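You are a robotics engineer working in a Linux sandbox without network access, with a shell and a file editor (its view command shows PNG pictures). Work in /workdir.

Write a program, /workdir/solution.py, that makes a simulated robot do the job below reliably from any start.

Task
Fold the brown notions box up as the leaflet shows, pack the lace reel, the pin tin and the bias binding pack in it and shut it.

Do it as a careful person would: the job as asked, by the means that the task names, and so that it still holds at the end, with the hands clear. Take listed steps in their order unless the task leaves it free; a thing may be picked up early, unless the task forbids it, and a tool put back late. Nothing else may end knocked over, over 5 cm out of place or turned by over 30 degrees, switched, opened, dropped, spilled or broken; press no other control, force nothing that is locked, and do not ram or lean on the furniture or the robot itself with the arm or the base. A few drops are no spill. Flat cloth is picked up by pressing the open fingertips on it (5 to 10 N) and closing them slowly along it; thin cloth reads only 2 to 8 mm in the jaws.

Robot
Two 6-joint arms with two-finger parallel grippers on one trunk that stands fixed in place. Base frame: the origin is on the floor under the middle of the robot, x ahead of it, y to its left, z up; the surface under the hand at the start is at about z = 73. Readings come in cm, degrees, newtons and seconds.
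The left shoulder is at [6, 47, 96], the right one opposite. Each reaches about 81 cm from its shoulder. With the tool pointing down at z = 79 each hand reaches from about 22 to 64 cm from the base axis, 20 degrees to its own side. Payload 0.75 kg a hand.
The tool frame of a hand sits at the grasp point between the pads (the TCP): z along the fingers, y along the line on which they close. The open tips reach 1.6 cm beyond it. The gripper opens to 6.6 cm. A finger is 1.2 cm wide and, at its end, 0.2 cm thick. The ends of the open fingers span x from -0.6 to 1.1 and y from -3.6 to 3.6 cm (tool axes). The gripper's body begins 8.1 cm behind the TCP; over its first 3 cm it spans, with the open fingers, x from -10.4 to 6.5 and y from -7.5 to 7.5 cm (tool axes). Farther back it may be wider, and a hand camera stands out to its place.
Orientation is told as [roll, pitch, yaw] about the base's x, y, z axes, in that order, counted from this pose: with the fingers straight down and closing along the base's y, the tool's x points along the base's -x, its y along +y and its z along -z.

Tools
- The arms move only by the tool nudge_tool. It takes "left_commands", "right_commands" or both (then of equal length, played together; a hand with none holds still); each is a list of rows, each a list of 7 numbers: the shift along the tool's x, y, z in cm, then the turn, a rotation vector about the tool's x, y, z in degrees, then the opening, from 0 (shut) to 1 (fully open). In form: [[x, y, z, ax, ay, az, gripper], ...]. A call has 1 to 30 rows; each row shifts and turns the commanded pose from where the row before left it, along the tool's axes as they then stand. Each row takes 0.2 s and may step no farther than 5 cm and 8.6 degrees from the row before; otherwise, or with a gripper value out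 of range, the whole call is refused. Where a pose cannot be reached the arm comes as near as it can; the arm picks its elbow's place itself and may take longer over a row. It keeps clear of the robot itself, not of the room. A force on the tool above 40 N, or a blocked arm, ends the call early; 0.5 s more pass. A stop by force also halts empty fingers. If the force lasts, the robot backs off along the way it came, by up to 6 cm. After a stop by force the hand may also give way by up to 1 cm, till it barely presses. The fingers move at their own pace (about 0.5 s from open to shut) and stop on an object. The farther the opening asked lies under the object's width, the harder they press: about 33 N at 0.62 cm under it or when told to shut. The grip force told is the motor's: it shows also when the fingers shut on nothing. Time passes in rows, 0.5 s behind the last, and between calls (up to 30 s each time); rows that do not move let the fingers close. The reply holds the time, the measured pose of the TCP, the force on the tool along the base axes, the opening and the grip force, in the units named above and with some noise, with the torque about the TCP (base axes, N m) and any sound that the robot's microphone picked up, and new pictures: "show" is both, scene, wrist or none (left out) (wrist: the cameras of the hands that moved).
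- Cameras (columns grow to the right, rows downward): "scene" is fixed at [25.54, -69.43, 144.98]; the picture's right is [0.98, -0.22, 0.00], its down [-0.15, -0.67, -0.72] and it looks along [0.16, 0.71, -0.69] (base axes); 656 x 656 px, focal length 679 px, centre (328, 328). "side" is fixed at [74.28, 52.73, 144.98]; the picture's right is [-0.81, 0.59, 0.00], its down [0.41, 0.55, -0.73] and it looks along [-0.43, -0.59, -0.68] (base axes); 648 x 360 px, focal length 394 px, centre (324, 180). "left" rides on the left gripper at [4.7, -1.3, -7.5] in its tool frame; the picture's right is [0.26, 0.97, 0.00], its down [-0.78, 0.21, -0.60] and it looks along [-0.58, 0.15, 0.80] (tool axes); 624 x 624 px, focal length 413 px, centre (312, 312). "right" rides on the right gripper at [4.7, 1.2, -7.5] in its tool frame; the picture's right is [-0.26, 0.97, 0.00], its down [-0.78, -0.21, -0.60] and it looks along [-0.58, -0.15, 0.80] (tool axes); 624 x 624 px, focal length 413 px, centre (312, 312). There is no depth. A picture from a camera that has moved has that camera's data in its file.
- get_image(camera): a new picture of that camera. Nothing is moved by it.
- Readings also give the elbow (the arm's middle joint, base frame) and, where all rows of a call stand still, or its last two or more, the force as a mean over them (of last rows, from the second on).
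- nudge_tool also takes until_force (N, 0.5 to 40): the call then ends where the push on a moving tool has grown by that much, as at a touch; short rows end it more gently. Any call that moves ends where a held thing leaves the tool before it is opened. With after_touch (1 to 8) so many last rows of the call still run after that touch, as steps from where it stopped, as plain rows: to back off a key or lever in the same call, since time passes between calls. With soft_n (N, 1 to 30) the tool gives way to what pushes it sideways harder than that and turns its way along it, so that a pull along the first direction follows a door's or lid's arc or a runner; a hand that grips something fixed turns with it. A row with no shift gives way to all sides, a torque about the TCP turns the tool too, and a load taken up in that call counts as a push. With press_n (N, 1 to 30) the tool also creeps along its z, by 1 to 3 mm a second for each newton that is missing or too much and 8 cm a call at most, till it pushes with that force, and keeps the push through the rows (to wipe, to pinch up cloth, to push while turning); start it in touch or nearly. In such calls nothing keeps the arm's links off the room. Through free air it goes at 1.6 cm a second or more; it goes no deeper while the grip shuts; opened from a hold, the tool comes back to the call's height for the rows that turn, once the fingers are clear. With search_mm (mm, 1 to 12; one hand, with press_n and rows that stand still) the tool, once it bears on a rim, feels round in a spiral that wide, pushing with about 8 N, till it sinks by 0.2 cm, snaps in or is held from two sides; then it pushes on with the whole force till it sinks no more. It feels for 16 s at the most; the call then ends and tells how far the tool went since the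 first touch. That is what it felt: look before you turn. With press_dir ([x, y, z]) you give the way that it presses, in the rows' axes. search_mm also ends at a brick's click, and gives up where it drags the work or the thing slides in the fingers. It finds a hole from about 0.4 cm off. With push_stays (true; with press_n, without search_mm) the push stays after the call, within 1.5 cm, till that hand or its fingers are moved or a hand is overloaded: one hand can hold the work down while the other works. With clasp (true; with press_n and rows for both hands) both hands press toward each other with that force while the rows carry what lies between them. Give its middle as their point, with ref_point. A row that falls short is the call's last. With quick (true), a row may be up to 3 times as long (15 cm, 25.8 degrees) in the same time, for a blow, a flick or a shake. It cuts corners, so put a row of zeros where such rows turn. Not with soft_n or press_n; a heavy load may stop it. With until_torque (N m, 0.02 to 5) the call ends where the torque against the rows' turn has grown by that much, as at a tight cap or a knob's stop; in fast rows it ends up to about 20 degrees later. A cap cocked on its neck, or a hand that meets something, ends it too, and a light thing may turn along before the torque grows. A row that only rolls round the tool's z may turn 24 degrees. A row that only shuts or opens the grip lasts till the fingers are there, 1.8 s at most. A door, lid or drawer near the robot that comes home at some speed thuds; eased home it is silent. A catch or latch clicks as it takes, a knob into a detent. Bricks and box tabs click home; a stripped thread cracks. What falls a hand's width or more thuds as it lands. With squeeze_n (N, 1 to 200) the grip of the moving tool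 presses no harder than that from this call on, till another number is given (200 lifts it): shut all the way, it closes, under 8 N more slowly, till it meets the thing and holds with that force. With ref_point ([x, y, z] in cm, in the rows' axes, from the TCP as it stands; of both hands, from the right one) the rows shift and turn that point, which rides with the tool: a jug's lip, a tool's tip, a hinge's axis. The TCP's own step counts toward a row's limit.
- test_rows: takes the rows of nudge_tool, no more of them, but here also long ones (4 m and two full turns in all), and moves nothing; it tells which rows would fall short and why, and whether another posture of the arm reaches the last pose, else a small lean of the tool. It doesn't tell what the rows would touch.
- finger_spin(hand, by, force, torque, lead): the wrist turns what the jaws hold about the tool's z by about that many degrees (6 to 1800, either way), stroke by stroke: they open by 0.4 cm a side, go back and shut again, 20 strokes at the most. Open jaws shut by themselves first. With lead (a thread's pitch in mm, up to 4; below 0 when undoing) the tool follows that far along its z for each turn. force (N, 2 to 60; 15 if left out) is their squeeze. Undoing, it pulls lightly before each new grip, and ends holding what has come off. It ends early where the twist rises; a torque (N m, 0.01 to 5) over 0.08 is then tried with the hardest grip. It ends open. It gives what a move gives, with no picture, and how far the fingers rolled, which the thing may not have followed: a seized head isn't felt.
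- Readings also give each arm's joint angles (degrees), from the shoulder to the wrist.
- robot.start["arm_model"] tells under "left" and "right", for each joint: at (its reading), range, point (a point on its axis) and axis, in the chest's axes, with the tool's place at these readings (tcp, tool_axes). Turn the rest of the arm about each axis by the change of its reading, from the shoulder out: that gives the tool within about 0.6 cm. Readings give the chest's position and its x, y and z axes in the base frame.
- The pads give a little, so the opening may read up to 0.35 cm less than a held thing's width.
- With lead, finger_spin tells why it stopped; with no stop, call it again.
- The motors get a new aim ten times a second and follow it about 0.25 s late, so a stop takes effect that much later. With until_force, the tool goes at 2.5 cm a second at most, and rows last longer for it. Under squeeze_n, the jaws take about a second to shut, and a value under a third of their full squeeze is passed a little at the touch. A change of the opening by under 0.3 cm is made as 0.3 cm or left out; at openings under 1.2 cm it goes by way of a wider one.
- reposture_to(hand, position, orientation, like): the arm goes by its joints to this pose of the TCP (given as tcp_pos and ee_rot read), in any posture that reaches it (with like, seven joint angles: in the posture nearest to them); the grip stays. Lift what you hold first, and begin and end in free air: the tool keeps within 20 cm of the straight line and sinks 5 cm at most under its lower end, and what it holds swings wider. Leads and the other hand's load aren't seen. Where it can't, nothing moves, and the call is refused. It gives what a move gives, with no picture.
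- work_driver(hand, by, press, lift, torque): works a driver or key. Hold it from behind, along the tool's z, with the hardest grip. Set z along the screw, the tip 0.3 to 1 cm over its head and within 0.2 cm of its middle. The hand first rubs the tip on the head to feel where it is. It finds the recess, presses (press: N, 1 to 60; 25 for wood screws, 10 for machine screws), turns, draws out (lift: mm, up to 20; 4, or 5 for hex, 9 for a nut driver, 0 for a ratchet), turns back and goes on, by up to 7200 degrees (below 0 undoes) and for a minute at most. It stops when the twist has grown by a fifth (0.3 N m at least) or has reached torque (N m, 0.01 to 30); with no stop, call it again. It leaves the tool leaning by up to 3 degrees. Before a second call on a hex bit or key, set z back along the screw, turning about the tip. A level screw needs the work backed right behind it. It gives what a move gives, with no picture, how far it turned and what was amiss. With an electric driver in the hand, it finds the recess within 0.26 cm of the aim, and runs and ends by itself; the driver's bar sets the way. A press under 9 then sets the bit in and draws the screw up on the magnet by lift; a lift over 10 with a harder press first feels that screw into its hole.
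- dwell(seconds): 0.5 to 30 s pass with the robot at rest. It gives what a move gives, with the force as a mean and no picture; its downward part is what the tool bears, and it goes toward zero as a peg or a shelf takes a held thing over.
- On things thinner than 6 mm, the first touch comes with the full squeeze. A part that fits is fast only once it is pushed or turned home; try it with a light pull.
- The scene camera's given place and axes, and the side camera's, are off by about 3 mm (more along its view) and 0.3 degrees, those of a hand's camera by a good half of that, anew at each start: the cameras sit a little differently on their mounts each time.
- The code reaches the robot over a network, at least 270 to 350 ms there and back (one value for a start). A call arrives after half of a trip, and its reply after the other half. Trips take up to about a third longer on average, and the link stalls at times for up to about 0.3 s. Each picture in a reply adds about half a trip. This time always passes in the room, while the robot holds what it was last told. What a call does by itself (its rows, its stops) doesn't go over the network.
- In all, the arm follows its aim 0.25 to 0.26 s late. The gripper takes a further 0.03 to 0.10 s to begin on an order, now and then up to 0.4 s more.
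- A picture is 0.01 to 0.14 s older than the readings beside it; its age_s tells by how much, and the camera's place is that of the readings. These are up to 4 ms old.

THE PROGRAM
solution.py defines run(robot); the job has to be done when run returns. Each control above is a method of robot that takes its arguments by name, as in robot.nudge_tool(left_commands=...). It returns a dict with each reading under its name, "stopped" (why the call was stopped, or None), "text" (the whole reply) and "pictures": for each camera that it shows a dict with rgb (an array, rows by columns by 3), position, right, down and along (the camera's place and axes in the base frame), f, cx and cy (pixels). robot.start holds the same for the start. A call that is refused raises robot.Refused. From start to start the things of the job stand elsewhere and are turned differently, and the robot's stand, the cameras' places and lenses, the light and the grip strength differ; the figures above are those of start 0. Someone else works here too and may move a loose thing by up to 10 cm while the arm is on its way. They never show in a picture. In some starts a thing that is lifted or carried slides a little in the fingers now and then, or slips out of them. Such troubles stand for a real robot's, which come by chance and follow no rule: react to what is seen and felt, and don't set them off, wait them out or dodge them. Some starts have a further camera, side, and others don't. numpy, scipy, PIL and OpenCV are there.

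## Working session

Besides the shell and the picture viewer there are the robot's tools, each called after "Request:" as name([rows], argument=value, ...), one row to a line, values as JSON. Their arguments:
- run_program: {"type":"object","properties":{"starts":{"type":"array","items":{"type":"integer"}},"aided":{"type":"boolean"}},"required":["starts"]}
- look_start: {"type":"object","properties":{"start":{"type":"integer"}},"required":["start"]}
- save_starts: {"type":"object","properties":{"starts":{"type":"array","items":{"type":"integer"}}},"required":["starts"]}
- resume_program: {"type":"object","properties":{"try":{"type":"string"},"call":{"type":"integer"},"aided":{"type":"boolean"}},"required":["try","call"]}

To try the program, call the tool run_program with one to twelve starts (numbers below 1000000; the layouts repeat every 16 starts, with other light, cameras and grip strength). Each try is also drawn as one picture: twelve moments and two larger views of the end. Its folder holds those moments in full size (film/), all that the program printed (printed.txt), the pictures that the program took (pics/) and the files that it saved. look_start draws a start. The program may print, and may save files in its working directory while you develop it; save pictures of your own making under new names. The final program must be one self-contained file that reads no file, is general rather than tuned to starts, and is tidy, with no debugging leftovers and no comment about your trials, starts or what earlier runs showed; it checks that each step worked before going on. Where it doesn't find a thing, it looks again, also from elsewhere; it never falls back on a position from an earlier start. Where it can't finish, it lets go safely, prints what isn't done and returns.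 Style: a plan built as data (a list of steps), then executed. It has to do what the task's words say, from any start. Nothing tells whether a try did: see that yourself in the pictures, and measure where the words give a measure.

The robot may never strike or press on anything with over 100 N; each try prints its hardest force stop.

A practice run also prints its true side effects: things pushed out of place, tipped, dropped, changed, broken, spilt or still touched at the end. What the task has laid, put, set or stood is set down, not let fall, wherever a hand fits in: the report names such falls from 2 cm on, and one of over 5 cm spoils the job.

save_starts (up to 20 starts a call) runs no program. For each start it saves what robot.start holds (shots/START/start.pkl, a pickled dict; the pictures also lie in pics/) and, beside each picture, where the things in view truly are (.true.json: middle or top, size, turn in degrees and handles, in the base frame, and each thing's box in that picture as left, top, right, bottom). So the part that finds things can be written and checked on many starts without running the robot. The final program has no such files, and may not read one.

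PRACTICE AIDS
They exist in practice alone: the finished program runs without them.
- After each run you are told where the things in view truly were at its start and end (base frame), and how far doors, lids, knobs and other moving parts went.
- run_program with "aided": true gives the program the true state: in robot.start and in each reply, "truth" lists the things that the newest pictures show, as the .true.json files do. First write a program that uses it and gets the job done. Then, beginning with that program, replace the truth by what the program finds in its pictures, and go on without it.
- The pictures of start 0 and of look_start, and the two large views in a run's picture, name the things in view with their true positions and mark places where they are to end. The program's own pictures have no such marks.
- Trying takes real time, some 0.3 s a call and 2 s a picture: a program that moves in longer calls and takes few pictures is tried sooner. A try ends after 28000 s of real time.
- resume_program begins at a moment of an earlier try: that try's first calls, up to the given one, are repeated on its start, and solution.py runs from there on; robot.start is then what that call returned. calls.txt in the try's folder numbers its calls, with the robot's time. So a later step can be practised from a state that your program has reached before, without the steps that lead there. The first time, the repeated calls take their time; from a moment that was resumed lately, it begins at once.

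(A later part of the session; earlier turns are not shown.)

```bash
cd /workdir; cat runs/121_start32/log.txt | cut -c1-170; echo; cat runs/121_start22/log.txt | cut -c1-170
```

```text
0:find the blank #42 t=74 [ 43.8  -9.5 -12.2] [-0.5 -0.  -0.2]
42:find the goods #56 t=98 [ 43.8  -9.5 -12.2] [-0.5 -0.  -0.2]
56:get the lace reel out of t #69 t=118 [ 43.8  -9.5 -12.2] [-0.5 -0.  -0.2]
69:get the pin tin out of the #84 t=144 [ 43.8  -9.5 -12.2] [-0.5 -0.  -0.2]
84:get the bias binding pack  #91 t=162 [ 43.8  -9.5 -12.2] [-0.5 -0.  -0.2]
get the bias binding pack out of the way: the bias binding pack is not properly in the hand
95:get the bias binding pack  #109 t=191 [ 43.8  -9.5 -12.2] [-0.5 -0.  -0.2]
109:get the bias binding pack  #122 t=214 [ 43.8  -9.5 -12.2] [-0.5 -0.  -0.2]
122:lay the blank ready #141 t=245 [ 39.1 -13.5  -1.5] [-0.5  0.  -0.5]
141:lay the blank ready #158 t=271 [ 38.4 -14.3   0.1] [-0.5 -0.   0.1]
158:fold the near side up #176 t=302 [ 38.6 -14.5   0. ] [-0.5 -0.   0. ]
176:fold the near side up #192 t=330 [ 39.  -14.5   0.8] [-0.5 -0.1 -0.2] LS=21/20
192:fold the near side up #203 t=351 [ 39.5 -14.4   1.6] [-0.5 -0.  -0.4] LS=34/32
203:fold the near side up #210 t=368 [ 39.3 -14.6   1.1] [-0.5 -0.1 -0.9] LS=71/68!
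210:fold the near side up #218 t=384 [ 40.1 -14.4   2.7] [-0.5  0.  -0.3] LS=80/80 LF=-5/-5 LB=-5/-6
218:fold the far side up #254 t=445 [ 38.9 -14.    1.3] [-0.4  0.1 -0.7] RS=7/6
254:fold the far side up #265 t=465 [ 38.8 -14.1   0.9] [-0.4  0.1 -0.1] RS=24/22
265:fold the far side up #277 t=488 [ 38.4 -14.3  -0.2] [-0.4  0.  -0.2]
277:fold the far side up #284 t=506 [ 38.2 -14.5  -0.6] [-0.5  0.  -0.6] RS=68/67
284:fold the far side up #292 t=523 [ 37.9 -14.6  -1.4] [-0.4  0.  -0.4] RS=80/80 RF=-3/-4 RB=-4
292:fold the near front ear in #299 t=546 [ 37.6 -14.6  -1.7] [-0.6 -0.  -0.7] LF=80/80
299:fold the far front ear in #305 t=565 [ 37.7 -14.6  -1.4] [-0.5  0.  -0.4] RF=80/79
305:fold the near back ear in #312 t=588 [ 37.7 -14.6  -1.6] [-0.5  0.  -0.6] LB=84/84
312:fold the far back ear in #319 t=614 [ 37.7 -14.6  -1.6] [-0.5  0.1 -0.6] RB=83/83
319:lift the inner wall #335 t=644 [ 37.7 -14.6  -1.7] [-0.5  0.  -0.7] IW=15/12
335:lift the inner wall #346 t=666 [ 37.7 -14.6  -1.6] [-0.6  0.  -0.6] IW=27/25
346:fold the front wall up #354 t=687 [ 37.8 -14.6  -1.4] [-0.6  0.  -0.4] FW=40/39 IW=31/31
354:crease the wall top #361 t=704 [ 37.9 -14.5  -1.4] [-0.5  0.1 -0.4] FW=41/34! WT=7/33! IW=43/26!
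361:crease the wall top #369 t=723 [ 37.8 -14.5  -1.2] [-0.6  0.1 -0.2] FW=42/31! WT=5/42! IW=45/26!
369:roll the inner wall over #384 t=767 [ 37.8 -14.5  -1.3] [-0.6  0.1 -0.3] LS=87/89 RS=86/88 FW=48/31! WT=35/42! IW=43/26!
roll the inner wall over: the inner wall does not close
387:roll the inner wall over #404 t=813 [ 38.  -13.3   1.2] [-0.7  0.9  0.2] LS=93/92 LF=82/88! RF=82/88! WT=47/55! IW=49/39!
roll the inner wall over: the inner wall does not close
407:roll the inner wall over #422 t=858 [ 38.5 -13.5   2.9] [-0.6  0.1 -0.1] LF=82/89! RF=82/86! WT=50/55! IW=56/46!
roll the inner wall over: the inner wall does not close
425:roll the inner wall over #440 t=901 [ 38.8 -13.    5.5] [-0.6  0.2 -0.5] RS=90/88 LF=82/88! RF=82/86! WT=46/55! IW=62/50!
roll the inner wall over: the inner wall does not close
443:roll the inner wall over #456 t=940 [ 39.1 -12.7   7.2] [-0.6  0.1 -0.8] LS=89/90 LF=89/87 RF=89/86 FW=90/50! WT=70/55! IW=110/51!
   #464 heard: click, click
456:lock the tabs #467 t=965 [38.  -6.8  0.5] [-0.6 -0.2 -0.5] WT=87/72! IW=92/108!
467:press the tabs home #478 t=986 [38.1 -6.6  0.6] [-0.5 -0.  -0.4] WT=90/82! IW=89/97!
478:set the far back ear squar #488 t=1004 [38.  -6.7  0.1] [-0.7  0.  -0.9] RB=88/88
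488:set the near back ear squa #493 t=1015 [37.3 -6.9 -1.4] [-0.5  0.1 -0.4] LB=90/89
493:fold the back wall up #508 t=1054 [37.9 -6.5 -1.2] [-0.6  0.1 -1.2] BW=33/34
508:crease the far wing #515 t=1075 [37.9 -6.4 -0.6] [-0.5  0.1 -0.6] RW=56
515:crease the far wing #529 t=1108 [37.8 -6.4  0.8] [-0.4 -0.  -0.2] RW=90
529:crease the near wing #537 t=1135 [ 38.9  -9.2 -14.8] [-0.5  0.1 -0.8] LW=59
537:crease the near wing #550 t=1169 [ 38.7  -9.2 -14.1] [-0.5  0.1 -1.1] LW=71
550:crease the near wing #564 t=1205 [ 38.7  -9.2 -12.9] [-0.4  0.   0.1] LW=97
564:crease the flap #572 t=1227 [37.9 -6.3  0.5] [-0.5  0.2 -0.5] BW=27/29 LID=4 FL=47/48
572:stand the box ready for pa #580 t=1243 [38.2  0.3  0.9] [-0.5  0.1 -0.1]
580:pack the lace reel #595 t=1273 [38.1  0.2  0.4] [-0.5  0.1 -0.6] RW=93/92
595:pack the pin tin #610 t=1303 [38.1  0.2  0.6] [-0.5  0.1 -0.4]
610:pack the bias binding pack #625 t=1334 [38.1  0.1  0.5] [-0.5  0.  -0.5]
625:shut the lid #654 t=1409 [38.1  0.   0.5] [-0.5  0.  -0.5] BW=88/29! LID=93/93 LW=93/94 FL=87/86
The box is folded, packed and shut.

0:find the blank #43 t=74 [ 43.4 -15.9 162.8] [-0.1 -0.5 -0.2]
43:find the goods #57 t=97 [ 43.4 -15.9 162.8] [-0.1 -0.5 -0.2]
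57:get the lace reel out of t #70 t=116 [ 43.4 -15.9 162.8] [-0.1 -0.5 -0.2]
70:get the bias binding pack  #84 t=140 [ 43.4 -15.9 162.8] [-0.1 -0.5 -0.2]
84:lay the blank ready #102 t=171 [ 40.7   9.3 178.7] [ 0.1 -0.4 -1.3]
102:lay the blank ready #116 t=192 [ 38.9  12.1 180.1] [ 0.2 -0.5 -0.9]
116:fold the near side up #139 t=229 [ 39.2  12.2 179.9] [ 0.2 -0.5 -1.1] RS=22/20
139:fold the near side up #150 t=250 [ 39.4  12.1 179.3] [ 0.1 -0.5 -0.7] RS=34/32
150:fold the near side up #157 t=266 [ 39.7  12.2 178.9] [ 0.2 -0.5 -1.1] RS=69/68
157:fold the near side up #165 t=282 [ 39.8  12.2 178.6] [ 0.1 -0.4 -0.4] RS=81/80 RF=-6/-6 RB=-6/-6
165:fold the far side up #204 t=344 [ 38.4  12.6 180.1] [ 0.3 -0.4 -0.9] LS=20/16!
204:fold the far side up #215 t=365 [ 38.2  12.7 180.5] [ 0.2 -0.3 -0.5] LS=23/21
215:fold the far side up #226 t=386 [ 37.5  12.9 182.3] [ 0.3 -0.3 -0.7] LS=30/30
226:fold the far side up #233 t=404 [ 37.   13.1 183.5] [ 0.2 -0.3 -0.5] LS=68/67
233:fold the far side up #241 t=420 [ 36.9  13.1 183.6] [ 0.2 -0.4 -0.4] LS=81/80 LF=-4/-4 LB=-5
241:fold the near front ear in #248 t=443 [ 36.5  13.1 184.3] [ 0.1 -0.4 -0.7] RF=79/80
248:fold the far front ear in #272 t=487 [ 38.9  12.1 180.6] [ 0.2 -0.4 -0.4] LF=79/80
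272:fold the near back ear in #279 t=511 [ 38.5  12.  181.4] [ 0.2 -0.6 -0.6] RB=82/83
279:fold the far back ear in #286 t=536 [ 38.9  12.1 180.8] [ 0.2 -0.5 -1.2] LB=82/82
286:lift the inner wall #303 t=568 [ 38.7  12.1 181. ] [ 0.  -0.5 -1. ] IW=11/11
303:lift the inner wall #314 t=589 [ 38.8  12.1 181. ] [ 0.1 -0.5 -1. ] IW=24/21
314:fold the front wall up #322 t=610 [ 38.9  12.1 180.5] [ 0.  -0.5 -0.5] FW=40/40 IW=30/30
322:crease the wall top #329 t=627 [ 39.   12.1 180.3] [-0.  -0.4 -0.7] FW=41/36! WT=11/38! IW=44/22!
329:crease the wall top #338 t=648 [ 38.9  12.1 180.2] [-0.1 -0.4 -0.8] FW=41/30! WT=6/43! IW=45/24!
   #346 stopped in row 10 (left hand): the force on the tool passed its limit at 40 N (the readings are from after the
338:roll the inner wall over #346 t=671 [ 38.8  12.  180.1] [-0.1 -0.5 -0.9] LS=89/86 RS=90/88 FW=39/30! WT=12/43! IW=43/24!
roll the inner wall over: stopped in row 10 (left hand): the force on the tool passed its limit at 40 N (the readings are from after the stop); the commanded pose is now 
350:roll the inner wall over #365 t=718 [ 38.8  12.1 179.9] [ 0.  -0.4 -1.1] LF=83/83 RF=85/86 FW=48/36! WT=35/43! IW=50/30!
roll the inner wall over: the inner wall does not close
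368:roll the inner wall over #383 t=763 [ 38.9  11.4 178.8] [-0.  -0.9 -1.2] LS=86/87 WT=43/53! IW=56/42!
roll the inner wall over: the inner wall does not close
386:roll the inner wall over #401 t=807 [ 39.1  11.4 177.6] [ 0.  -0.5 -1.4] LF=89/85! RF=89/87 FW=90/50! WT=70/53! IW=110/51!
   #411 heard: click, click
401:lock the tabs #414 t=834 [ 38.7   6.4 179.4] [ 0.1 -0.4 -0.6] WT=87/72! IW=92/109!
414:press the tabs home #426 t=856 [ 38.7   6.3 179.4] [ 0.1 -0.4 -0.6] LS=90/90 WT=90/84! IW=89/96!
426:set the far back ear squar #437 t=875 [ 38.9   6.4 179.5] [ 0.2 -0.5 -0.5] LB=87/87
437:set the near back ear squa #442 t=885 [ 38.8   6.4 179.9] [ 0.1 -0.5 -1.1] RB=91/89
442:fold the back wall up #457 t=924 [ 38.2   6.6 180.7] [ 0.  -0.4 -0.3] BW=35/34
457:crease the far wing #464 t=944 [ 38.2   6.6 180.4] [ 0.1 -0.3 -0.6] LW=52
464:crease the far wing #474 t=970 [ 38.    6.4 179.7] [ 0.  -0.5 -0.3] LW=88
474:crease the near wing #482 t=996 [ 39.    9.1 194. ] [ 0.1 -0.5 -1. ] LS=93/89! BW=30/32 RW=59
482:crease the near wing #493 t=1027 [ 39.1   9.3 195.2] [ 0.2 -0.4 -0.8] LS=93/89! LID=4 RW=86
493:crease the near wing #504 t=1059 [ 38.8   9.2 193.8] [ 0.1 -0.4 -0.2] LS=93/89! RW=97
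504:crease the flap #512 t=1081 [ 38.1   6.6 180.8] [ 0.1 -0.5 -0.2] LS=93/89! BW=27/29 FL=46/48
512:stand the box ready for pa #519 t=1095 [ 38.3   0.3 180.4] [ 0.1 -0.5 -0.6]
519:pack the lace reel #533 t=1121 [ 38.3   0.3 180.4] [ 0.1 -0.5 -0.6]
533:pack the pin tin #548 t=1153 [ 38.2   0.4 180.7] [-0.  -0.4 -0.3] LF=93/90 RF=93/90
548:pack the bias binding pack #563 t=1184 [ 38.2   0.3 180.6] [ 0.  -0.5 -0.4] LS=90/89 LF=94/90!
563:shut the lid #593 t=1258 [ 38.3   0.6 180.6] [ 0.1 -0.4 -0.4] LF=94/90! BW=87/87 LID=92/92 FL=95/87!
The box is folded, packed and shut.
```

```bash
cd /workdir; cat src/72_wall*
```

```text
# ---------------------------------------------------------------------------------- the front wall

WALL = "front wall", "wall top", "inner wall"


def inspect_front(job, *names, **options):
    crease = Crease(job.box, job.front, "front wall")
    look(job, job.front, crease.point(4, 1), *names, axes=crease.axes(0), distance=25, height=85, **options)


def wall_bent(box, *angles):
    return box.bent(dict(zip(WALL, angles)))


def lift_inner_wall(job):
    """Lift the edge of the inner wall off the table, so that it can be taken by its faces."""
    hold_blank(job)
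    if job.box["inner wall"] < 3:
        inspect_front(job, "inner wall")
    pinch_up(job, job.front, "inner wall", Crease(job.box, job.front, "inner wall"), job.box["inner wall"])
    inspect_front(job, "inner wall")


def raise_front_wall(job):
    """Take the inner wall by its faces and draw the front wall upright with it."""
    hold_lid(job)
    arm, box = job.front, job.box
    crease, first = Crease(box, arm, "front wall"), box["front wall"]
    depth = take_by_faces(arm, Crease(box, arm, "inner wall"), sum(box[name] for name in WALL), first - 25)

    def carrying(wall, inner):
        point = wall_bent(box, wall, 5, inner - 5).outside("inner wall", PANELS["inner wall"].length - depth, -SKIN)
        return crease.aim(point, wall + inner - 90)

    arm.go(*(carrying(wall, 65 - wall / 5) for wall in np.linspace(first, 88, 9)[1:]), carrying(88, 47),
           step=1, squeeze_n=200)
    arm.go(carrying(72, 42), carrying(56, 37), carrying(44, 33), step=1)
    let_go(arm)
    job.box = wall_bent(box, sprung_back(84), 0, sprung_back(65))
    inspect_front(job, "front wall", "inner wall", swing=42)


def crease_wall_top(job):
    """Take the inner wall so deep that the jaws hold the wall top too, which keeps them a little
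    wider than plain card does, and bend that against the front wall."""
    hold_lid(job)
    arm, box = job.front, job.box
    crease = Crease(box, arm, "front wall")
    first, inner = np.array([box[name] for name in WALL]), box["inner wall"]

    def holding(angles, depth, width=0.0):
        return crease.aim(wall_bent(box, *angles).outside("inner wall", -depth, -0.3), sum(angles) - 90).opened(width)

    arm.travel(holding(first, -5.5, 3), 84)
    for depth in (0.9, 1.2, 1.5):
        arm.go(*[holding(first, depth, 3)] * 2, *[holding(first, depth)] * 5, step=1.2, squeeze_n=200)
        if arm.width > 0.31:
            break
    deeper, last = depth - 0.9, (36, sprung_back(73), inner - 6)
    arm.go(holding((34, 40, 20), 0.75 + deeper), *[holding((30, 80, 20), 0.6 + deeper)] * 3, step=0.6)
    arm.go(holding(last, 0.5 + deeper), *[holding(last, 0.5, 3)] * 4, holding(last, -5.5, 3), step=1.2)
    inspect_front(job, *WALL, swing=15, guesses=each_of(WALL, last, (36, 4, 48)))


# where the front hand takes the front wall: how far from its middle, and how high the fingertips are
WALL_GRIPS = {"far end": (5.5, 1.0), "middle": (0.0, 0.8)}


def wall_crease(job, where):
    return Crease(job.box, job.front, "front wall", WALL_GRIPS[where][0] * job.way * job.box.across, (-42, 0))


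def gripping_wall(job, where, width=1.0):
    crease = wall_crease(job, where)
    return crease.aim(crease.point(0.2, WALL_GRIPS[where][1]), 0, width, OUTER).opened(0)


def lying_on(job, point, depth, width=0.0, force=0.0, lean=70, swing=0, roll=0):
    """The back hand lying low toward the front wall, with the underside of its fingers on a point."""
    axes = leaning(job.box.place[2] - 90 + swing * job.way, lean) @ turn(roll * job.way * UP)
    underside = [0.6 + 0.33 * depth, np.clip(-20 * axes[2, 1], -1, 1) * (0.2 + 0.43 * depth), -depth]
    return fingertip(point - axes @ underside, axes).opened(width).against(force * UP, point)


def hold_sides(job):
    """Lay the open fingers on both back ears and draw them in and down. That stands both sides upright,
    which takes the front ears out of the inner wall's way, and it holds the box."""
    arm = job.back

    def bearing_down(share, force):
        return lying_on(job, job.box.point("floor", 0, 7.2, 4.95 - 0.8 * share), 4, OPEN - 1.8 * share, force)

    job.holding.pop(arm, None)
    arm.travel(bearing_down(0, 0).raised(1.5), 83)
    arm.go(bearing_down(0, 0), *(bearing_down(share, 3 + 7 * share) for share in np.linspace(0, 1, 5)),
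           *[bearing_down(1, HOLD)] * 3, step=0.8, squeeze_n=200)
    job.holding[arm] = "ears"
    job.box = job.box.bent({"left side": 88, "right side": 88})


def roll_inner_wall(job):
    """Roll the inner wall over the ears with one finger, then squeeze both walls together."""
    if job.holding.get(job.back) != "ears":
        hold_blank(job)
    hold_sides(job)
    inspect_front(job, *WALL, "left side", "right side", swing=20)
    arm, box, crease = job.front, job.box, wall_crease(job, "far end")
    (wall, top, inner), bent = (box[name] for name in WALL), partial(wall_bent, box)
    shift = crease.origin - box.hinge("front wall")[0]

    def pushing(*angles, gap=0.0, roll=-34, inward=0.0):
        point = bent(*angles).outside("inner wall", 3.5, gap) + shift
        return fingertip(point, crease.axes(roll), OPEN, INNER * crease.sense, 0, inward * crease.outward).opened(OPEN)

    def clamping(wall, top, inner, distance, gap, inward, down, squeeze):
        ahead = bent(wall, top, inner).outside("inner wall", distance) + shift
        behind = bent(wall, top, inner).outside("front wall", min(3.5, (ahead - crease.origin)[2]), gap) + shift
        chord = ahead - behind
        axes, width = crease.axes(-atan(chord[2], -chord @ crease.outward)), np.linalg.norm(chord)
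        aim = fingertip(behind, axes, width, OUTER * crease.sense, 0, inward * crease.outward + down * UP)
        return aim.opened(max(0, width - 0.12 - squeeze / 53))

    def through(*stages):
        """Each stage: three angles, the inner finger's place, the outer one's gap, push inward and down, squeeze."""
        arm.go(*(clamping(*stage) for pair in zip(stages, stages[1:]) for stage in np.linspace(*pair, 3, endpoint=False)),
               clamping(*stages[-1]), step=0.6, spin=4)

    arm.travel(pushing(wall, top, inner, gap=1.5).raised(3), 84)
    arm.go(pushing(wall, top, inner, gap=1.5), pushing(max(wall, 48), top + 2, inner + 4, roll=-42, inward=1), step=1)
    upright, passed = (87, top + 4, inner + 10, 3.6, 0, 2.5, 1, 0), (88, 60, 66, 4.0, 0, 2, 3, 0)
    through((60, top + 4, inner + 10, 3.5, 1.6, 2, 0, 0), (62, top + 4, inner + 10, 3.5, 0, 2.5, 0, 0),
            (76, top + 2, inner + 8, 3.5, 0, 3.5, 1, 0), upright)
    job.box = bent(48, max(top + 5, 35), max(inner, 40))  # as it springs back if it is let go from here on
    for _ in range(4):
        through(upright, (88, 54, max(46, inner + 12), 3.8, 0, 2, 3, 0), passed, passed)
        if arm.miss(UP) < 0.5:
            break
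        through(passed, upright)
    else:
        raise Trouble("the inner wall does not pass the ears")
    arm.brace(-UP)
    through(passed, (90, 66, 72, 3.9, 0, 3, 1, 0), (90, 68, 86, 3.7, 0, 3, 0, 2))
    shutting = partial(gripping_wall, job, "far end")
    for lower in (0, -0.3, -0.5):
        arm.go(*(shutting(width).shifted(lower * UP).against(3 * crease.outward).opened(width - 0.3 - 0.4 * (width < 2.4))
                 for width in (2.8, 2.6, 2.3, 1.9, 1.5, 1.2)), *[shutting().shifted(lower * UP)] * 6, squeeze_n=200)
        if arm.width < 1.2:
            break
    else:
        raise Trouble("the inner wall does not close")
    arm.steady = False
    job.box = bent(90, 70, 110).bent({f"{side} {part}": 89 for side in ("left", "right") for part in ("side", "front ear")})
    job.holding[arm] = "far end"


def has_wall(job):
    return job.front in job.holding and 0.6 < job.front.width < 1.3


def seize_wall(job, spot, force, where="middle"):
    """Take the upright front wall, unless the hand has it, bring the box to a spot and hold it down there."""
    arm, place = job.front, job.station(spot)
    if has_wall(job) and stands_at(job, place, 2) and job.back not in job.holding:
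        return arm.go(*[arm.aim().against(force * UP)] * 2)
    if not has_wall(job):
        job.holding.pop(arm, None)
        look(job, arm, job.box.point("floor", 0, -4), distance=24, height=84)
        aim = gripping_wall(job, where)
        arm.travel(aim.opened(4), 84)
        arm.go(*[aim] * 5, squeeze_n=200)
        if not 0.6 < arm.width < 1.3:
            raise Trouble("the front wall is not between the fingers")
        job.holding[arm] = where
    if job.holding.pop(job.back, None):
        job.back.rise(82)
        job.back.go(job.back.aim().shifted(10 * job.box.backward - 7 * X + 2 * UP))
    free, job.box = arm.aim().free(), job.box.moved(place)
    aim = gripping_wall(job, job.holding[arm])
    arm.go(free, aim, aim, *[aim.against(force * UP)] * 2, step=1.5)
    job.box = job.box.moved(place + (arm.pose().position - aim.position) * [1, 1, 0])
    if not has_wall(job):
        raise Trouble("the front wall has slipped from the hand")


def release_wall(job):
    arm, aim = job.front, job.front.aim().free()
    if job.holding.pop(arm, None):
        arm.steady = False
        arm.go(aim, *[aim.opened(3)] * 3, aim.opened(3).raised(6), squeeze_n=200)


def can_press_harder(arm):
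    """Whether the force reading is still well under the limit at which the robot stops."""
    return np.linalg.norm(arm.reading("ft_force")) < 28.5


def press_wall_top(job):
    """While the front hand squeezes the walls, press the wall top down until the tabs click into their slots.
    Where a moderate push is not enough, the front hand drags the inner wall down too."""
    arm, holder, clamp = job.back, job.front, job.front.aim()

    def pressing(height, force=0.0):
        point = job.box.point("floor", -6 * job.way, -6.3, 5.15 + height)
        return lying_on(job, point, 1.4, 0, force, 58.5, 7, -35)

    arm.travel(pressing(5).shifted(6 * job.box.backward).opened(OPEN), 84)
    see(job, [arm.picture()])
    arm.go(*[arm.aim().opened(0)] * 2, pressing(4), pressing(4), pressing(1), pressing(0.3), step=1.5)
    arm.brace(-UP)
    holder.go(*[clamp] * 4, squeeze_n=11)
    for hand, force in ((arm, 10), (arm, 15), (arm, 19), (holder, 13), (holder, 19), (arm, 23), (holder, 24),
                        (arm, 26), (holder, 29), (holder, 33)):
        if not job.clicks and can_press_harder(hand):
            hand.go(*[pressing(-0.1, force) if hand is arm else clamp.against(force * UP)] * 3)
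    level = clamp.shifted(min(0, (holder.pose().position - clamp.position)[2]) * UP).free()
    holder.go(level, *[level.opened(2.5 if job.clicks else 0)] * 5)
    arm.steady = False
    arm.go(pressing(0), pressing(4.5), pressing(4.5), pressing(6).shifted(8 * job.box.backward))


def lock_tabs(job):
    if job.box["front wall"] < 78:
        roll_inner_wall(job)
    if not job.clicks:
        seize_wall(job, LID_STATION, 5, "far end")
        press_wall_top(job)
    release_wall(job)
    if job.clicks:
        job.box = wall_bent(job.box, 89.5, 87, 92)
    else:
        rest(job, job.back)
        inspect_front(job, *WALL, swing=20, guesses=each_of(WALL, (90, 74, 105), (70, 50, 70), (48, 42, 58)))


def seat_tabs(job):
    """Press the wall top level with the edge of the shut fingertips, which takes the tabs fully home."""
    arm = job.front
    rest(job, job.back)
    look(job, arm, job.box.point("floor", 0, -3), distance=24)

    def pressing(height, force=0.0):
        return fingertip(job.box.point("floor", 0, -6.35, 5 + height), leaning(job.box.place[2] + 90, -2), force=force * UP)

    arm.travel(pressing(1.5))
    arm.home_in(pressing(0.7))
    for force in (8, 16, 21, 25, 28):
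        if can_press_harder(arm):
            arm.go(*[pressing(0, force)] * 3)
    arm.go(pressing(0), pressing(3))
    job.box = wall_bent(job.box, 89.5, 90, 89)
    job.creased.add("wall top")
```

```bash
cd /workdir; for f in runs/11[23]_start*/log.txt runs/121_start*/log.txt; do echo "== $f"; grep -E "fold the front wall up|crease the wall top|roll the inner" $f | cut -c1-150; done
```

```text
== runs/112_start0/log.txt
311:fold the front wall up #319 t=653 [ 37.7 -14.5  -1.8] [-0.6 -0.  -0.8] FW=39/39 IW=32/30
319:crease the wall top #326 t=670 [ 37.9 -14.5  -1.3] [-0.5 -0.1 -0.3] FW=22/35! WT=46/4! IW=23/48!
326:roll the inner wall over #337 t=704 [ 37.8 -14.5  -1.4] [-0.5 -0.1 -0.4] LS=89/85! RS=89/84! LF=89/80! RF=89/79! FW=90/35! WT=70/4! IW=110/48!
== runs/112_start10/log.txt
== runs/112_start11/log.txt
254:fold the front wall up #262 t=539 [ 37.8 -13.9  -5.5] [ 0.1 -0.4 -0.5] FW=39/39
262:crease the wall top #269 t=556 [ 37.8 -13.8  -5.4] [ 0.1 -0.3 -0.4] WT=40/39 IW=21/23
269:roll the inner wall over #282 t=592 [ 37.8 -14.   -5.6] [ 0.1 -0.5 -0.6] LS=89/86 RS=89/86 LF=89/80! RF=89/80! FW=90/33! WT=70/39! IW=110/23!
== runs/112_start12/log.txt
Not done: lay the blank ready; fold the near side up; fold the far side up; fold the near front ear in; fold the far front ear in; fold the near back 
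== runs/112_start13/log.txt
295:fold the front wall up #303 t=620 [ 37.9 -14.7  -1.1] [-0.4  0.4 -0.1] FW=40/40 IW=33/30
303:crease the wall top #310 t=638 [ 38.  -14.8  -0.9] [-0.3  0.3  0.1] FW=36/33 WT=35/42! IW=26/22!
310:roll the inner wall over #322 t=672 [ 37.9 -14.7  -0.8] [-0.3  0.4  0.2] LS=85/87 RS=87/87 WT=37/42!
roll the inner wall over: the inner wall does not close
325:roll the inner wall over #342 t=715 [ 37.9 -14.7  -1.1] [-0.4  0.4 -0.1] LS=92/88! RS=97/87! LF=84/86 FW=53/48! WT=42/49! IW=26/42!
roll the inner wall over: the inner wall does not close
345:roll the inner wall over #358 t=751 [ 37.7 -13.7   0.8] [-0.6  1.4  1.8] LS=95/88! RS=86/87 FW=45/49! WT=46/49 IW=38/46!
roll the inner wall over: the inner wall does not close
361:roll the inner wall over #375 t=787 [ 38.  -12.9   2.6] [-0.5  1.6  1.6] LS=89/91 RS=89/88 LF=89/88 RF=89/86 FW=90/50! WT=70/49! IW=110/53!
== runs/112_start2/log.txt
265:fold the front wall up #273 t=557 [ 37.1 -14.4  -3.1] [ 0.2 -0.2 -0.1] LS=82/78! FW=41/40 IW=30/30
273:crease the wall top #280 t=574 [ 37.2 -14.5  -3.1] [ 0.3 -0.3 -1.1] LS=82/78! WT=34/40! IW=25/22
280:roll the inner wall over #292 t=609 [ 37.1 -14.4  -3.1] [ 0.2 -0.2 -1.1] LS=83/87! RS=85/86 FW=38/35 WT=33/40! IW=26/22!
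roll the inner wall over: the inner wall does not close
295:roll the inner wall over #307 t=644 [ 37.3 -12.8  -3.4] [ 0.3  1.3 -1.4] LS=93/90 LF=82/87! RF=80/85! FW=48/49 WT=39/46! IW=29/46!
roll the inner wall over: the inner wall does not close
309:roll the inner wall over #321 t=679 [ 37.5 -11.9   1.7] [ 0.1  1.3 -0.3] LS=89/88 RS=89/89 LF=89/86 RF=89/86 FW=90/50! WT=70/46! IW=110/55!
== runs/112_start3/log.txt
== runs/112_start8/log.txt
== runs/113_start1/log.txt
213:fold the front wall up #221 t=458 [ 38.2 -14.6  -1.1] [-0.5  0.1 -0.1] FW=39/39 IW=32/31
221:crease the wall top #228 t=475 [ 38.2 -14.6  -1. ] [-0.6  0.1  0. ] FW=35/33 WT=38/42! IW=25/23
228:roll the inner wall over #239 t=508 [ 38.2 -14.5  -0.9] [-0.5  0.1  0.1] LS=89/84! RS=89/84! LF=89/80! RF=89/80! FW=90/33! WT=70/42! IW=110/23!
== runs/113_start10/log.txt
257:fold the front wall up #265 t=555 [ 38.2 -14.6  -0.7] [ 0.1 -0.2  0.3] FW=40/39 IW=33/31
265:crease the wall top #272 t=573 [ 38.2 -14.6  -0.5] [ 0.1 -0.2  0.5] WT=36/44! IW=26/23
272:roll the inner wall over #287 t=616 [ 38.2 -14.6  -0.5] [ 0.1 -0.2  0.5] LS=89/87 RS=89/87 LF=89/80! RF=89/81! RB=82/86! FW=90/33! WT=70/44! IW=11
== runs/113_start12/log.txt
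261:fold the front wall up #269 t=541 [ 37.  -14.8  -3.8] [0.  0.2 0.2] FW=41/40 IW=30/30
269:crease the wall top #276 t=559 [ 36.9 -14.9  -2.9] [-0.1  0.1  1.1] FW=42/36! WT=38/43! IW=14/22!
276:roll the inner wall over #291 t=601 [ 36.9 -14.8  -3.6] [-0.   0.2  0.4] LS=88/89 RS=86/86 LF=83/85 FW=48/35! WT=46/43 IW=40/22!
roll the inner wall over: the inner wall does not close
294:roll the inner wall over #307 t=639 [ 37.1 -14.6  -2.7] [-0.   0.3  0.3] LF=89/87 RF=89/84! FW=90/49! WT=70/53! IW=110/48!
== runs/113_start3/log.txt
248:fold the front wall up #256 t=526 [ 37.4 -14.5  -2.5] [0.3 0.3 0.5] FW=40/39 IW=30/30
256:crease the wall top #263 t=544 [ 37.5 -14.6  -2.4] [0.3 0.2 0.6] WT=34/40! IW=24/22
263:roll the inner wall over #275 t=579 [ 37.4 -14.5  -2.3] [0.2 0.2 0.7] LS=89/86 RS=89/86 LF=89/80! RF=89/80! FW=90/34! WT=70/40! IW=110/22!
== runs/113_start4/log.txt
256:fold the front wall up #264 t=543 [ 38.6 -14.5  -0.7] [-0.2 -0.6 -0.7] LS=82/78! FW=40/39
264:crease the wall top #271 t=562 [ 38.6 -14.7  -0.4] [-0.2 -0.8 -0.4] WT=33/35 IW=23/24
271:roll the inner wall over #283 t=598 [ 38.5 -14.5  -0.4] [-0.3 -0.7 -1.4] LS=89/84! RS=89/84! LF=89/80! RF=89/80! RB=83/87! FW=90/34! WT=70/35! IW=
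== runs/113_start5/log.txt
268:fold the front wall up #276 t=584 [ 38.1 -14.8  -1.4] [ 0.2  0.1 -0.4] LS=81/78! FW=41/41 IW=31/29
276:crease the wall top #283 t=602 [ 38.1 -14.8  -1.4] [ 0.2  0.1 -0.4] WT=36/38 IW=23/22
283:roll the inner wall over #297 t=645 [ 38.1 -14.7  -1.4] [ 0.2  0.2 -0.4] LS=85/88 RS=88/89 FW=48/36! WT=40/38 IW=40/22!
roll the inner wall over: the inner wall does not close
300:roll the inner wall over #317 t=690 [ 38.2 -13.5  -0.4] [0.2 1.3 0.6] LS=89/89 LF=89/86 RF=89/87 FW=90/49! WT=70/51! IW=110/46!
== runs/113_start6/log.txt
262:fold the front wall up #270 t=548 [ 37.9  11.5 183. ] [ 0.  -0.4  0. ] FW=40/40
270:crease the wall top #277 t=566 [ 37.9  11.5 182.7] [ 0.  -0.4 -0.3] FW=34/34 WT=40/44 IW=28/24!
277:roll the inner wall over #291 t=608 [ 37.8  11.5 182.3] [ 0.  -0.3 -0.7] LS=89/86 RS=89/86 LF=89/80! RF=89/80! FW=90/33! WT=70/44! IW=110/24!
== runs/113_start8/log.txt
241:fold the front wall up #249 t=516 [ 38.1 -14.6  -1.1] [-0.5 -0.  -0.1] LS=82/78! FW=39/38 IW=33/31
249:crease the wall top #256 t=534 [ 38.2 -14.6  -1.2] [-0.4 -0.  -0.2] LS=82/78! WT=37/39 IW=22/23
256:roll the inner wall over #268 t=569 [ 38.2 -14.5  -1.1] [-0.4 -0.  -0.1] LS=89/85! RS=89/85! LF=89/80! RF=89/80! FW=90/36! WT=70/39! IW=110/23!
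== runs/121_start14/log.txt
242:fold the front wall up #250 t=492 [ 38.  -14.5   1.2] [-0.3 -0.1  0.2] FW=40/38 IW=30/30
250:crease the wall top #257 t=510 [ 38.1 -14.4   1.1] [-0.3 -0.   0.1] FW=40/36! WT=6/35! IW=47/22!
257:crease the wall top #266 t=531 [ 38.1 -14.4   1.2] [-0.3 -0.   0.2] FW=42/32! WT=5/41! IW=45/22!
266:roll the inner wall over #280 t=572 [ 38.1 -14.5   1.1] [-0.2 -0.1  0.1] LS=89/85! RS=89/83! LF=89/80! RF=89/79! LB=83/88! RB=79/85! FW=90/32! WT=
== runs/121_start15/log.txt
259:fold the front wall up #267 t=534 [ 38.1 -15.   -1.3] [-0.5 -0.7 -1.3] FW=41/40 IW=30/30
267:crease the wall top #274 t=552 [ 38.1 -14.9  -1.3] [-0.5 -0.6 -1.3] FW=42/33! WT=9/49! IW=52/21!
274:crease the wall top #283 t=574 [ 38.2 -15.   -0.9] [-0.5 -0.7 -0.9] RS=78 FW=33/30 WT=33/50! IW=37/21!
283:roll the inner wall over #296 t=612 [ 38.2 -14.9  -0.9] [-0.5 -0.7 -0.9] LS=89/86 RS=89/86 LF=89/80! RF=89/79! FW=90/30! WT=70/50! IW=110/21!
== runs/121_start22/log.txt
314:fold the front wall up #322 t=610 [ 38.9  12.1 180.5] [ 0.  -0.5 -0.5] FW=40/40 IW=30/30
322:crease the wall top #329 t=627 [ 39.   12.1 180.3] [-0.  -0.4 -0.7] FW=41/36! WT=11/38! IW=44/22!
329:crease the wall top #338 t=648 [ 38.9  12.1 180.2] [-0.1 -0.4 -0.8] FW=41/30! WT=6/43! IW=45/24!
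338:roll the inner wall over #346 t=671 [ 38.8  12.  180.1] [-0.1 -0.5 -0.9] LS=89/86 RS=90/88 FW=39/30! WT=12/43! IW=43/24!
roll the inner wall over: stopped in row 10 (left hand): the force on the tool passed its limit at 40 N (the readings are from after the stop); the co
350:roll the inner wall over #365 t=718 [ 38.8  12.1 179.9] [ 0.  -0.4 -1.1] LF=83/83 RF=85/86 FW=48/36! WT=35/43! IW=50/30!
roll the inner wall over: the inner wall does not close
368:roll the inner wall over #383 t=763 [ 38.9  11.4 178.8] [-0.  -0.9 -1.2] LS=86/87 WT=43/53! IW=56/42!
roll the inner wall over: the inner wall does not close
386:roll the inner wall over #401 t=807 [ 39.1  11.4 177.6] [ 0.  -0.5 -1.4] LF=89/85! RF=89/87 FW=90/50! WT=70/53! IW=110/51!
== runs/121_start26/log.txt
298:fold the front wall up #306 t=579 [ 38.9 -14.3   0.6] [ 0.2 -0.2 -0.4] LS=82/77! FW=40/38 IW=29/31
306:crease the wall top #313 t=597 [ 38.9 -14.3   1. ] [ 0.1 -0.2  0. ] LS=82/77! FW=41/33! WT=12/48! IW=50/23!
313:crease the wall top #322 t=619 [ 38.8 -14.4   1.1] [ 0.1 -0.2  0.1] LS=82/77! FW=43/29! WT=4/48! IW=45/22!
322:roll the inner wall over #330 t=640 [ 38.8 -14.4   1. ] [ 0.1 -0.2 -0. ] LS=88/87 RS=83/85 LB=81/86! RB=81/85! FW=44/29! WT=4/48! IW=44/22!
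roll the inner wall over: stopped in row 10 (right hand): the arm was blocked (hand on something outside); the commanded pose is now the measured one
334:roll the inner wall over #349 t=686 [ 38.9 -14.4   1. ] [ 0.1 -0.1 -0. ] LS=85/88! RS=86/87 LB=81/85! RB=81/84! FW=48/35! WT=35/48! IW=55/31!
roll the inner wall over: the inner wall does not close
352:roll the inner wall over #366 t=726 [ 38.9 -13.7   0.5] [0.1 0.6 0.5] LS=89/88 LF=89/86 RF=89/83! LB=81/85! FW=90/49! WT=70/54! IW=110/46!
== runs/121_start32/log.txt
346:fold the front wall up #354 t=687 [ 37.8 -14.6  -1.4] [-0.6  0.  -0.4] FW=40/39 IW=31/31
354:crease the wall top #361 t=704 [ 37.9 -14.5  -1.4] [-0.5  0.1 -0.4] FW=41/34! WT=7/33! IW=43/26!
361:crease the wall top #369 t=723 [ 37.8 -14.5  -1.2] [-0.6  0.1 -0.2] FW=42/31! WT=5/42! IW=45/26!
369:roll the inner wall over #384 t=767 [ 37.8 -14.5  -1.3] [-0.6  0.1 -0.3] LS=87/89 RS=86/88 FW=48/31! WT=35/42! IW=43/26!
roll the inner wall over: the inner wall does not close
387:roll the inner wall over #404 t=813 [ 38.  -13.3   1.2] [-0.7  0.9  0.2] LS=93/92 LF=82/88! RF=82/88! WT=47/55! IW=49/39!
roll the inner wall over: the inner wall does not close
407:roll the inner wall over #422 t=858 [ 38.5 -13.5   2.9] [-0.6  0.1 -0.1] LF=82/89! RF=82/86! WT=50/55! IW=56/46!
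roll the inner wall over: the inner wall does not close
425:roll the inner wall over #440 t=901 [ 38.8 -13.    5.5] [-0.6  0.2 -0.5] RS=90/88 LF=82/88! RF=82/86! WT=46/55! IW=62/50!
roll the inner wall over: the inner wall does not close
443:roll the inner wall over #456 t=940 [ 39.1 -12.7   7.2] [-0.6  0.1 -0.8] LS=89/90 LF=89/87 RF=89/86 FW=90/50! WT=70/55! IW=110/51!
== runs/121_start43/log.txt
259:fold the front wall up #267 t=539 [ 38.  -14.6  -3.5] [ 0.2 -0.4 -0.5] FW=39/39 IW=33/31
267:crease the wall top #274 t=557 [ 37.9 -14.6  -3.7] [ 0.2 -0.4 -0.7] FW=42/35! WT=6/36! IW=47/23!
274:crease the wall top #283 t=578 [ 37.9 -14.6  -3.5] [ 0.2 -0.4 -0.5] FW=41/30! WT=6/41! IW=47/29!
283:roll the inner wall over #295 t=616 [ 37.8 -14.4  -3.2] [ 0.1 -0.3 -0.2] LS=89/87 RS=89/87 LF=89/80! RF=89/80! FW=90/30! WT=70/41! IW=110/29!
== runs/121_start7/log.txt
258:fold the front wall up #266 t=552 [ 38.  -14.7  -1. ] [-0.1 -0.6 -1. ] FW=40/39 IW=32/32
266:crease the wall top #273 t=570 [ 38.  -14.6  -1. ] [-0.2 -0.5 -1. ] FW=41/36! WT=11/35! IW=43/24!
273:crease the wall top #282 t=592 [ 38.  -14.6  -0.9] [-0.2 -0.5 -0.9] FW=40/30! WT=6/41! IW=47/24!
282:roll the inner wall over #294 t=629 [ 38.  -14.6  -0.8] [-0.2 -0.6 -0.8] LS=89/84! RS=89/85! LF=89/80! RF=89/79! FW=90/30! WT=70/41! IW=110/24!
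== runs/121_start9/log.txt
283:fold the front wall up #291 t=561 [ 37.2 -14.7  -3.4] [0.1 0.2 0.6] LS=81/77! FW=41/39 IW=28/29
291:crease the wall top #298 t=579 [ 37.2 -14.7  -3.3] [0.1 0.2 0.7] FW=41/36! WT=7/36! IW=46/22!
298:crease the wall top #307 t=600 [ 37.1 -14.7  -3. ] [-0.1  0.1  1. ] FW=40/31! WT=7/42! IW=47/22!
307:roll the inner wall over #322 t=643 [ 37.1 -14.7  -3.1] [0.1 0.2 0.9] LS=89/87 RS=89/86 LF=89/81! RF=89/79! FW=90/31! WT=70/42! IW=110/22!
```

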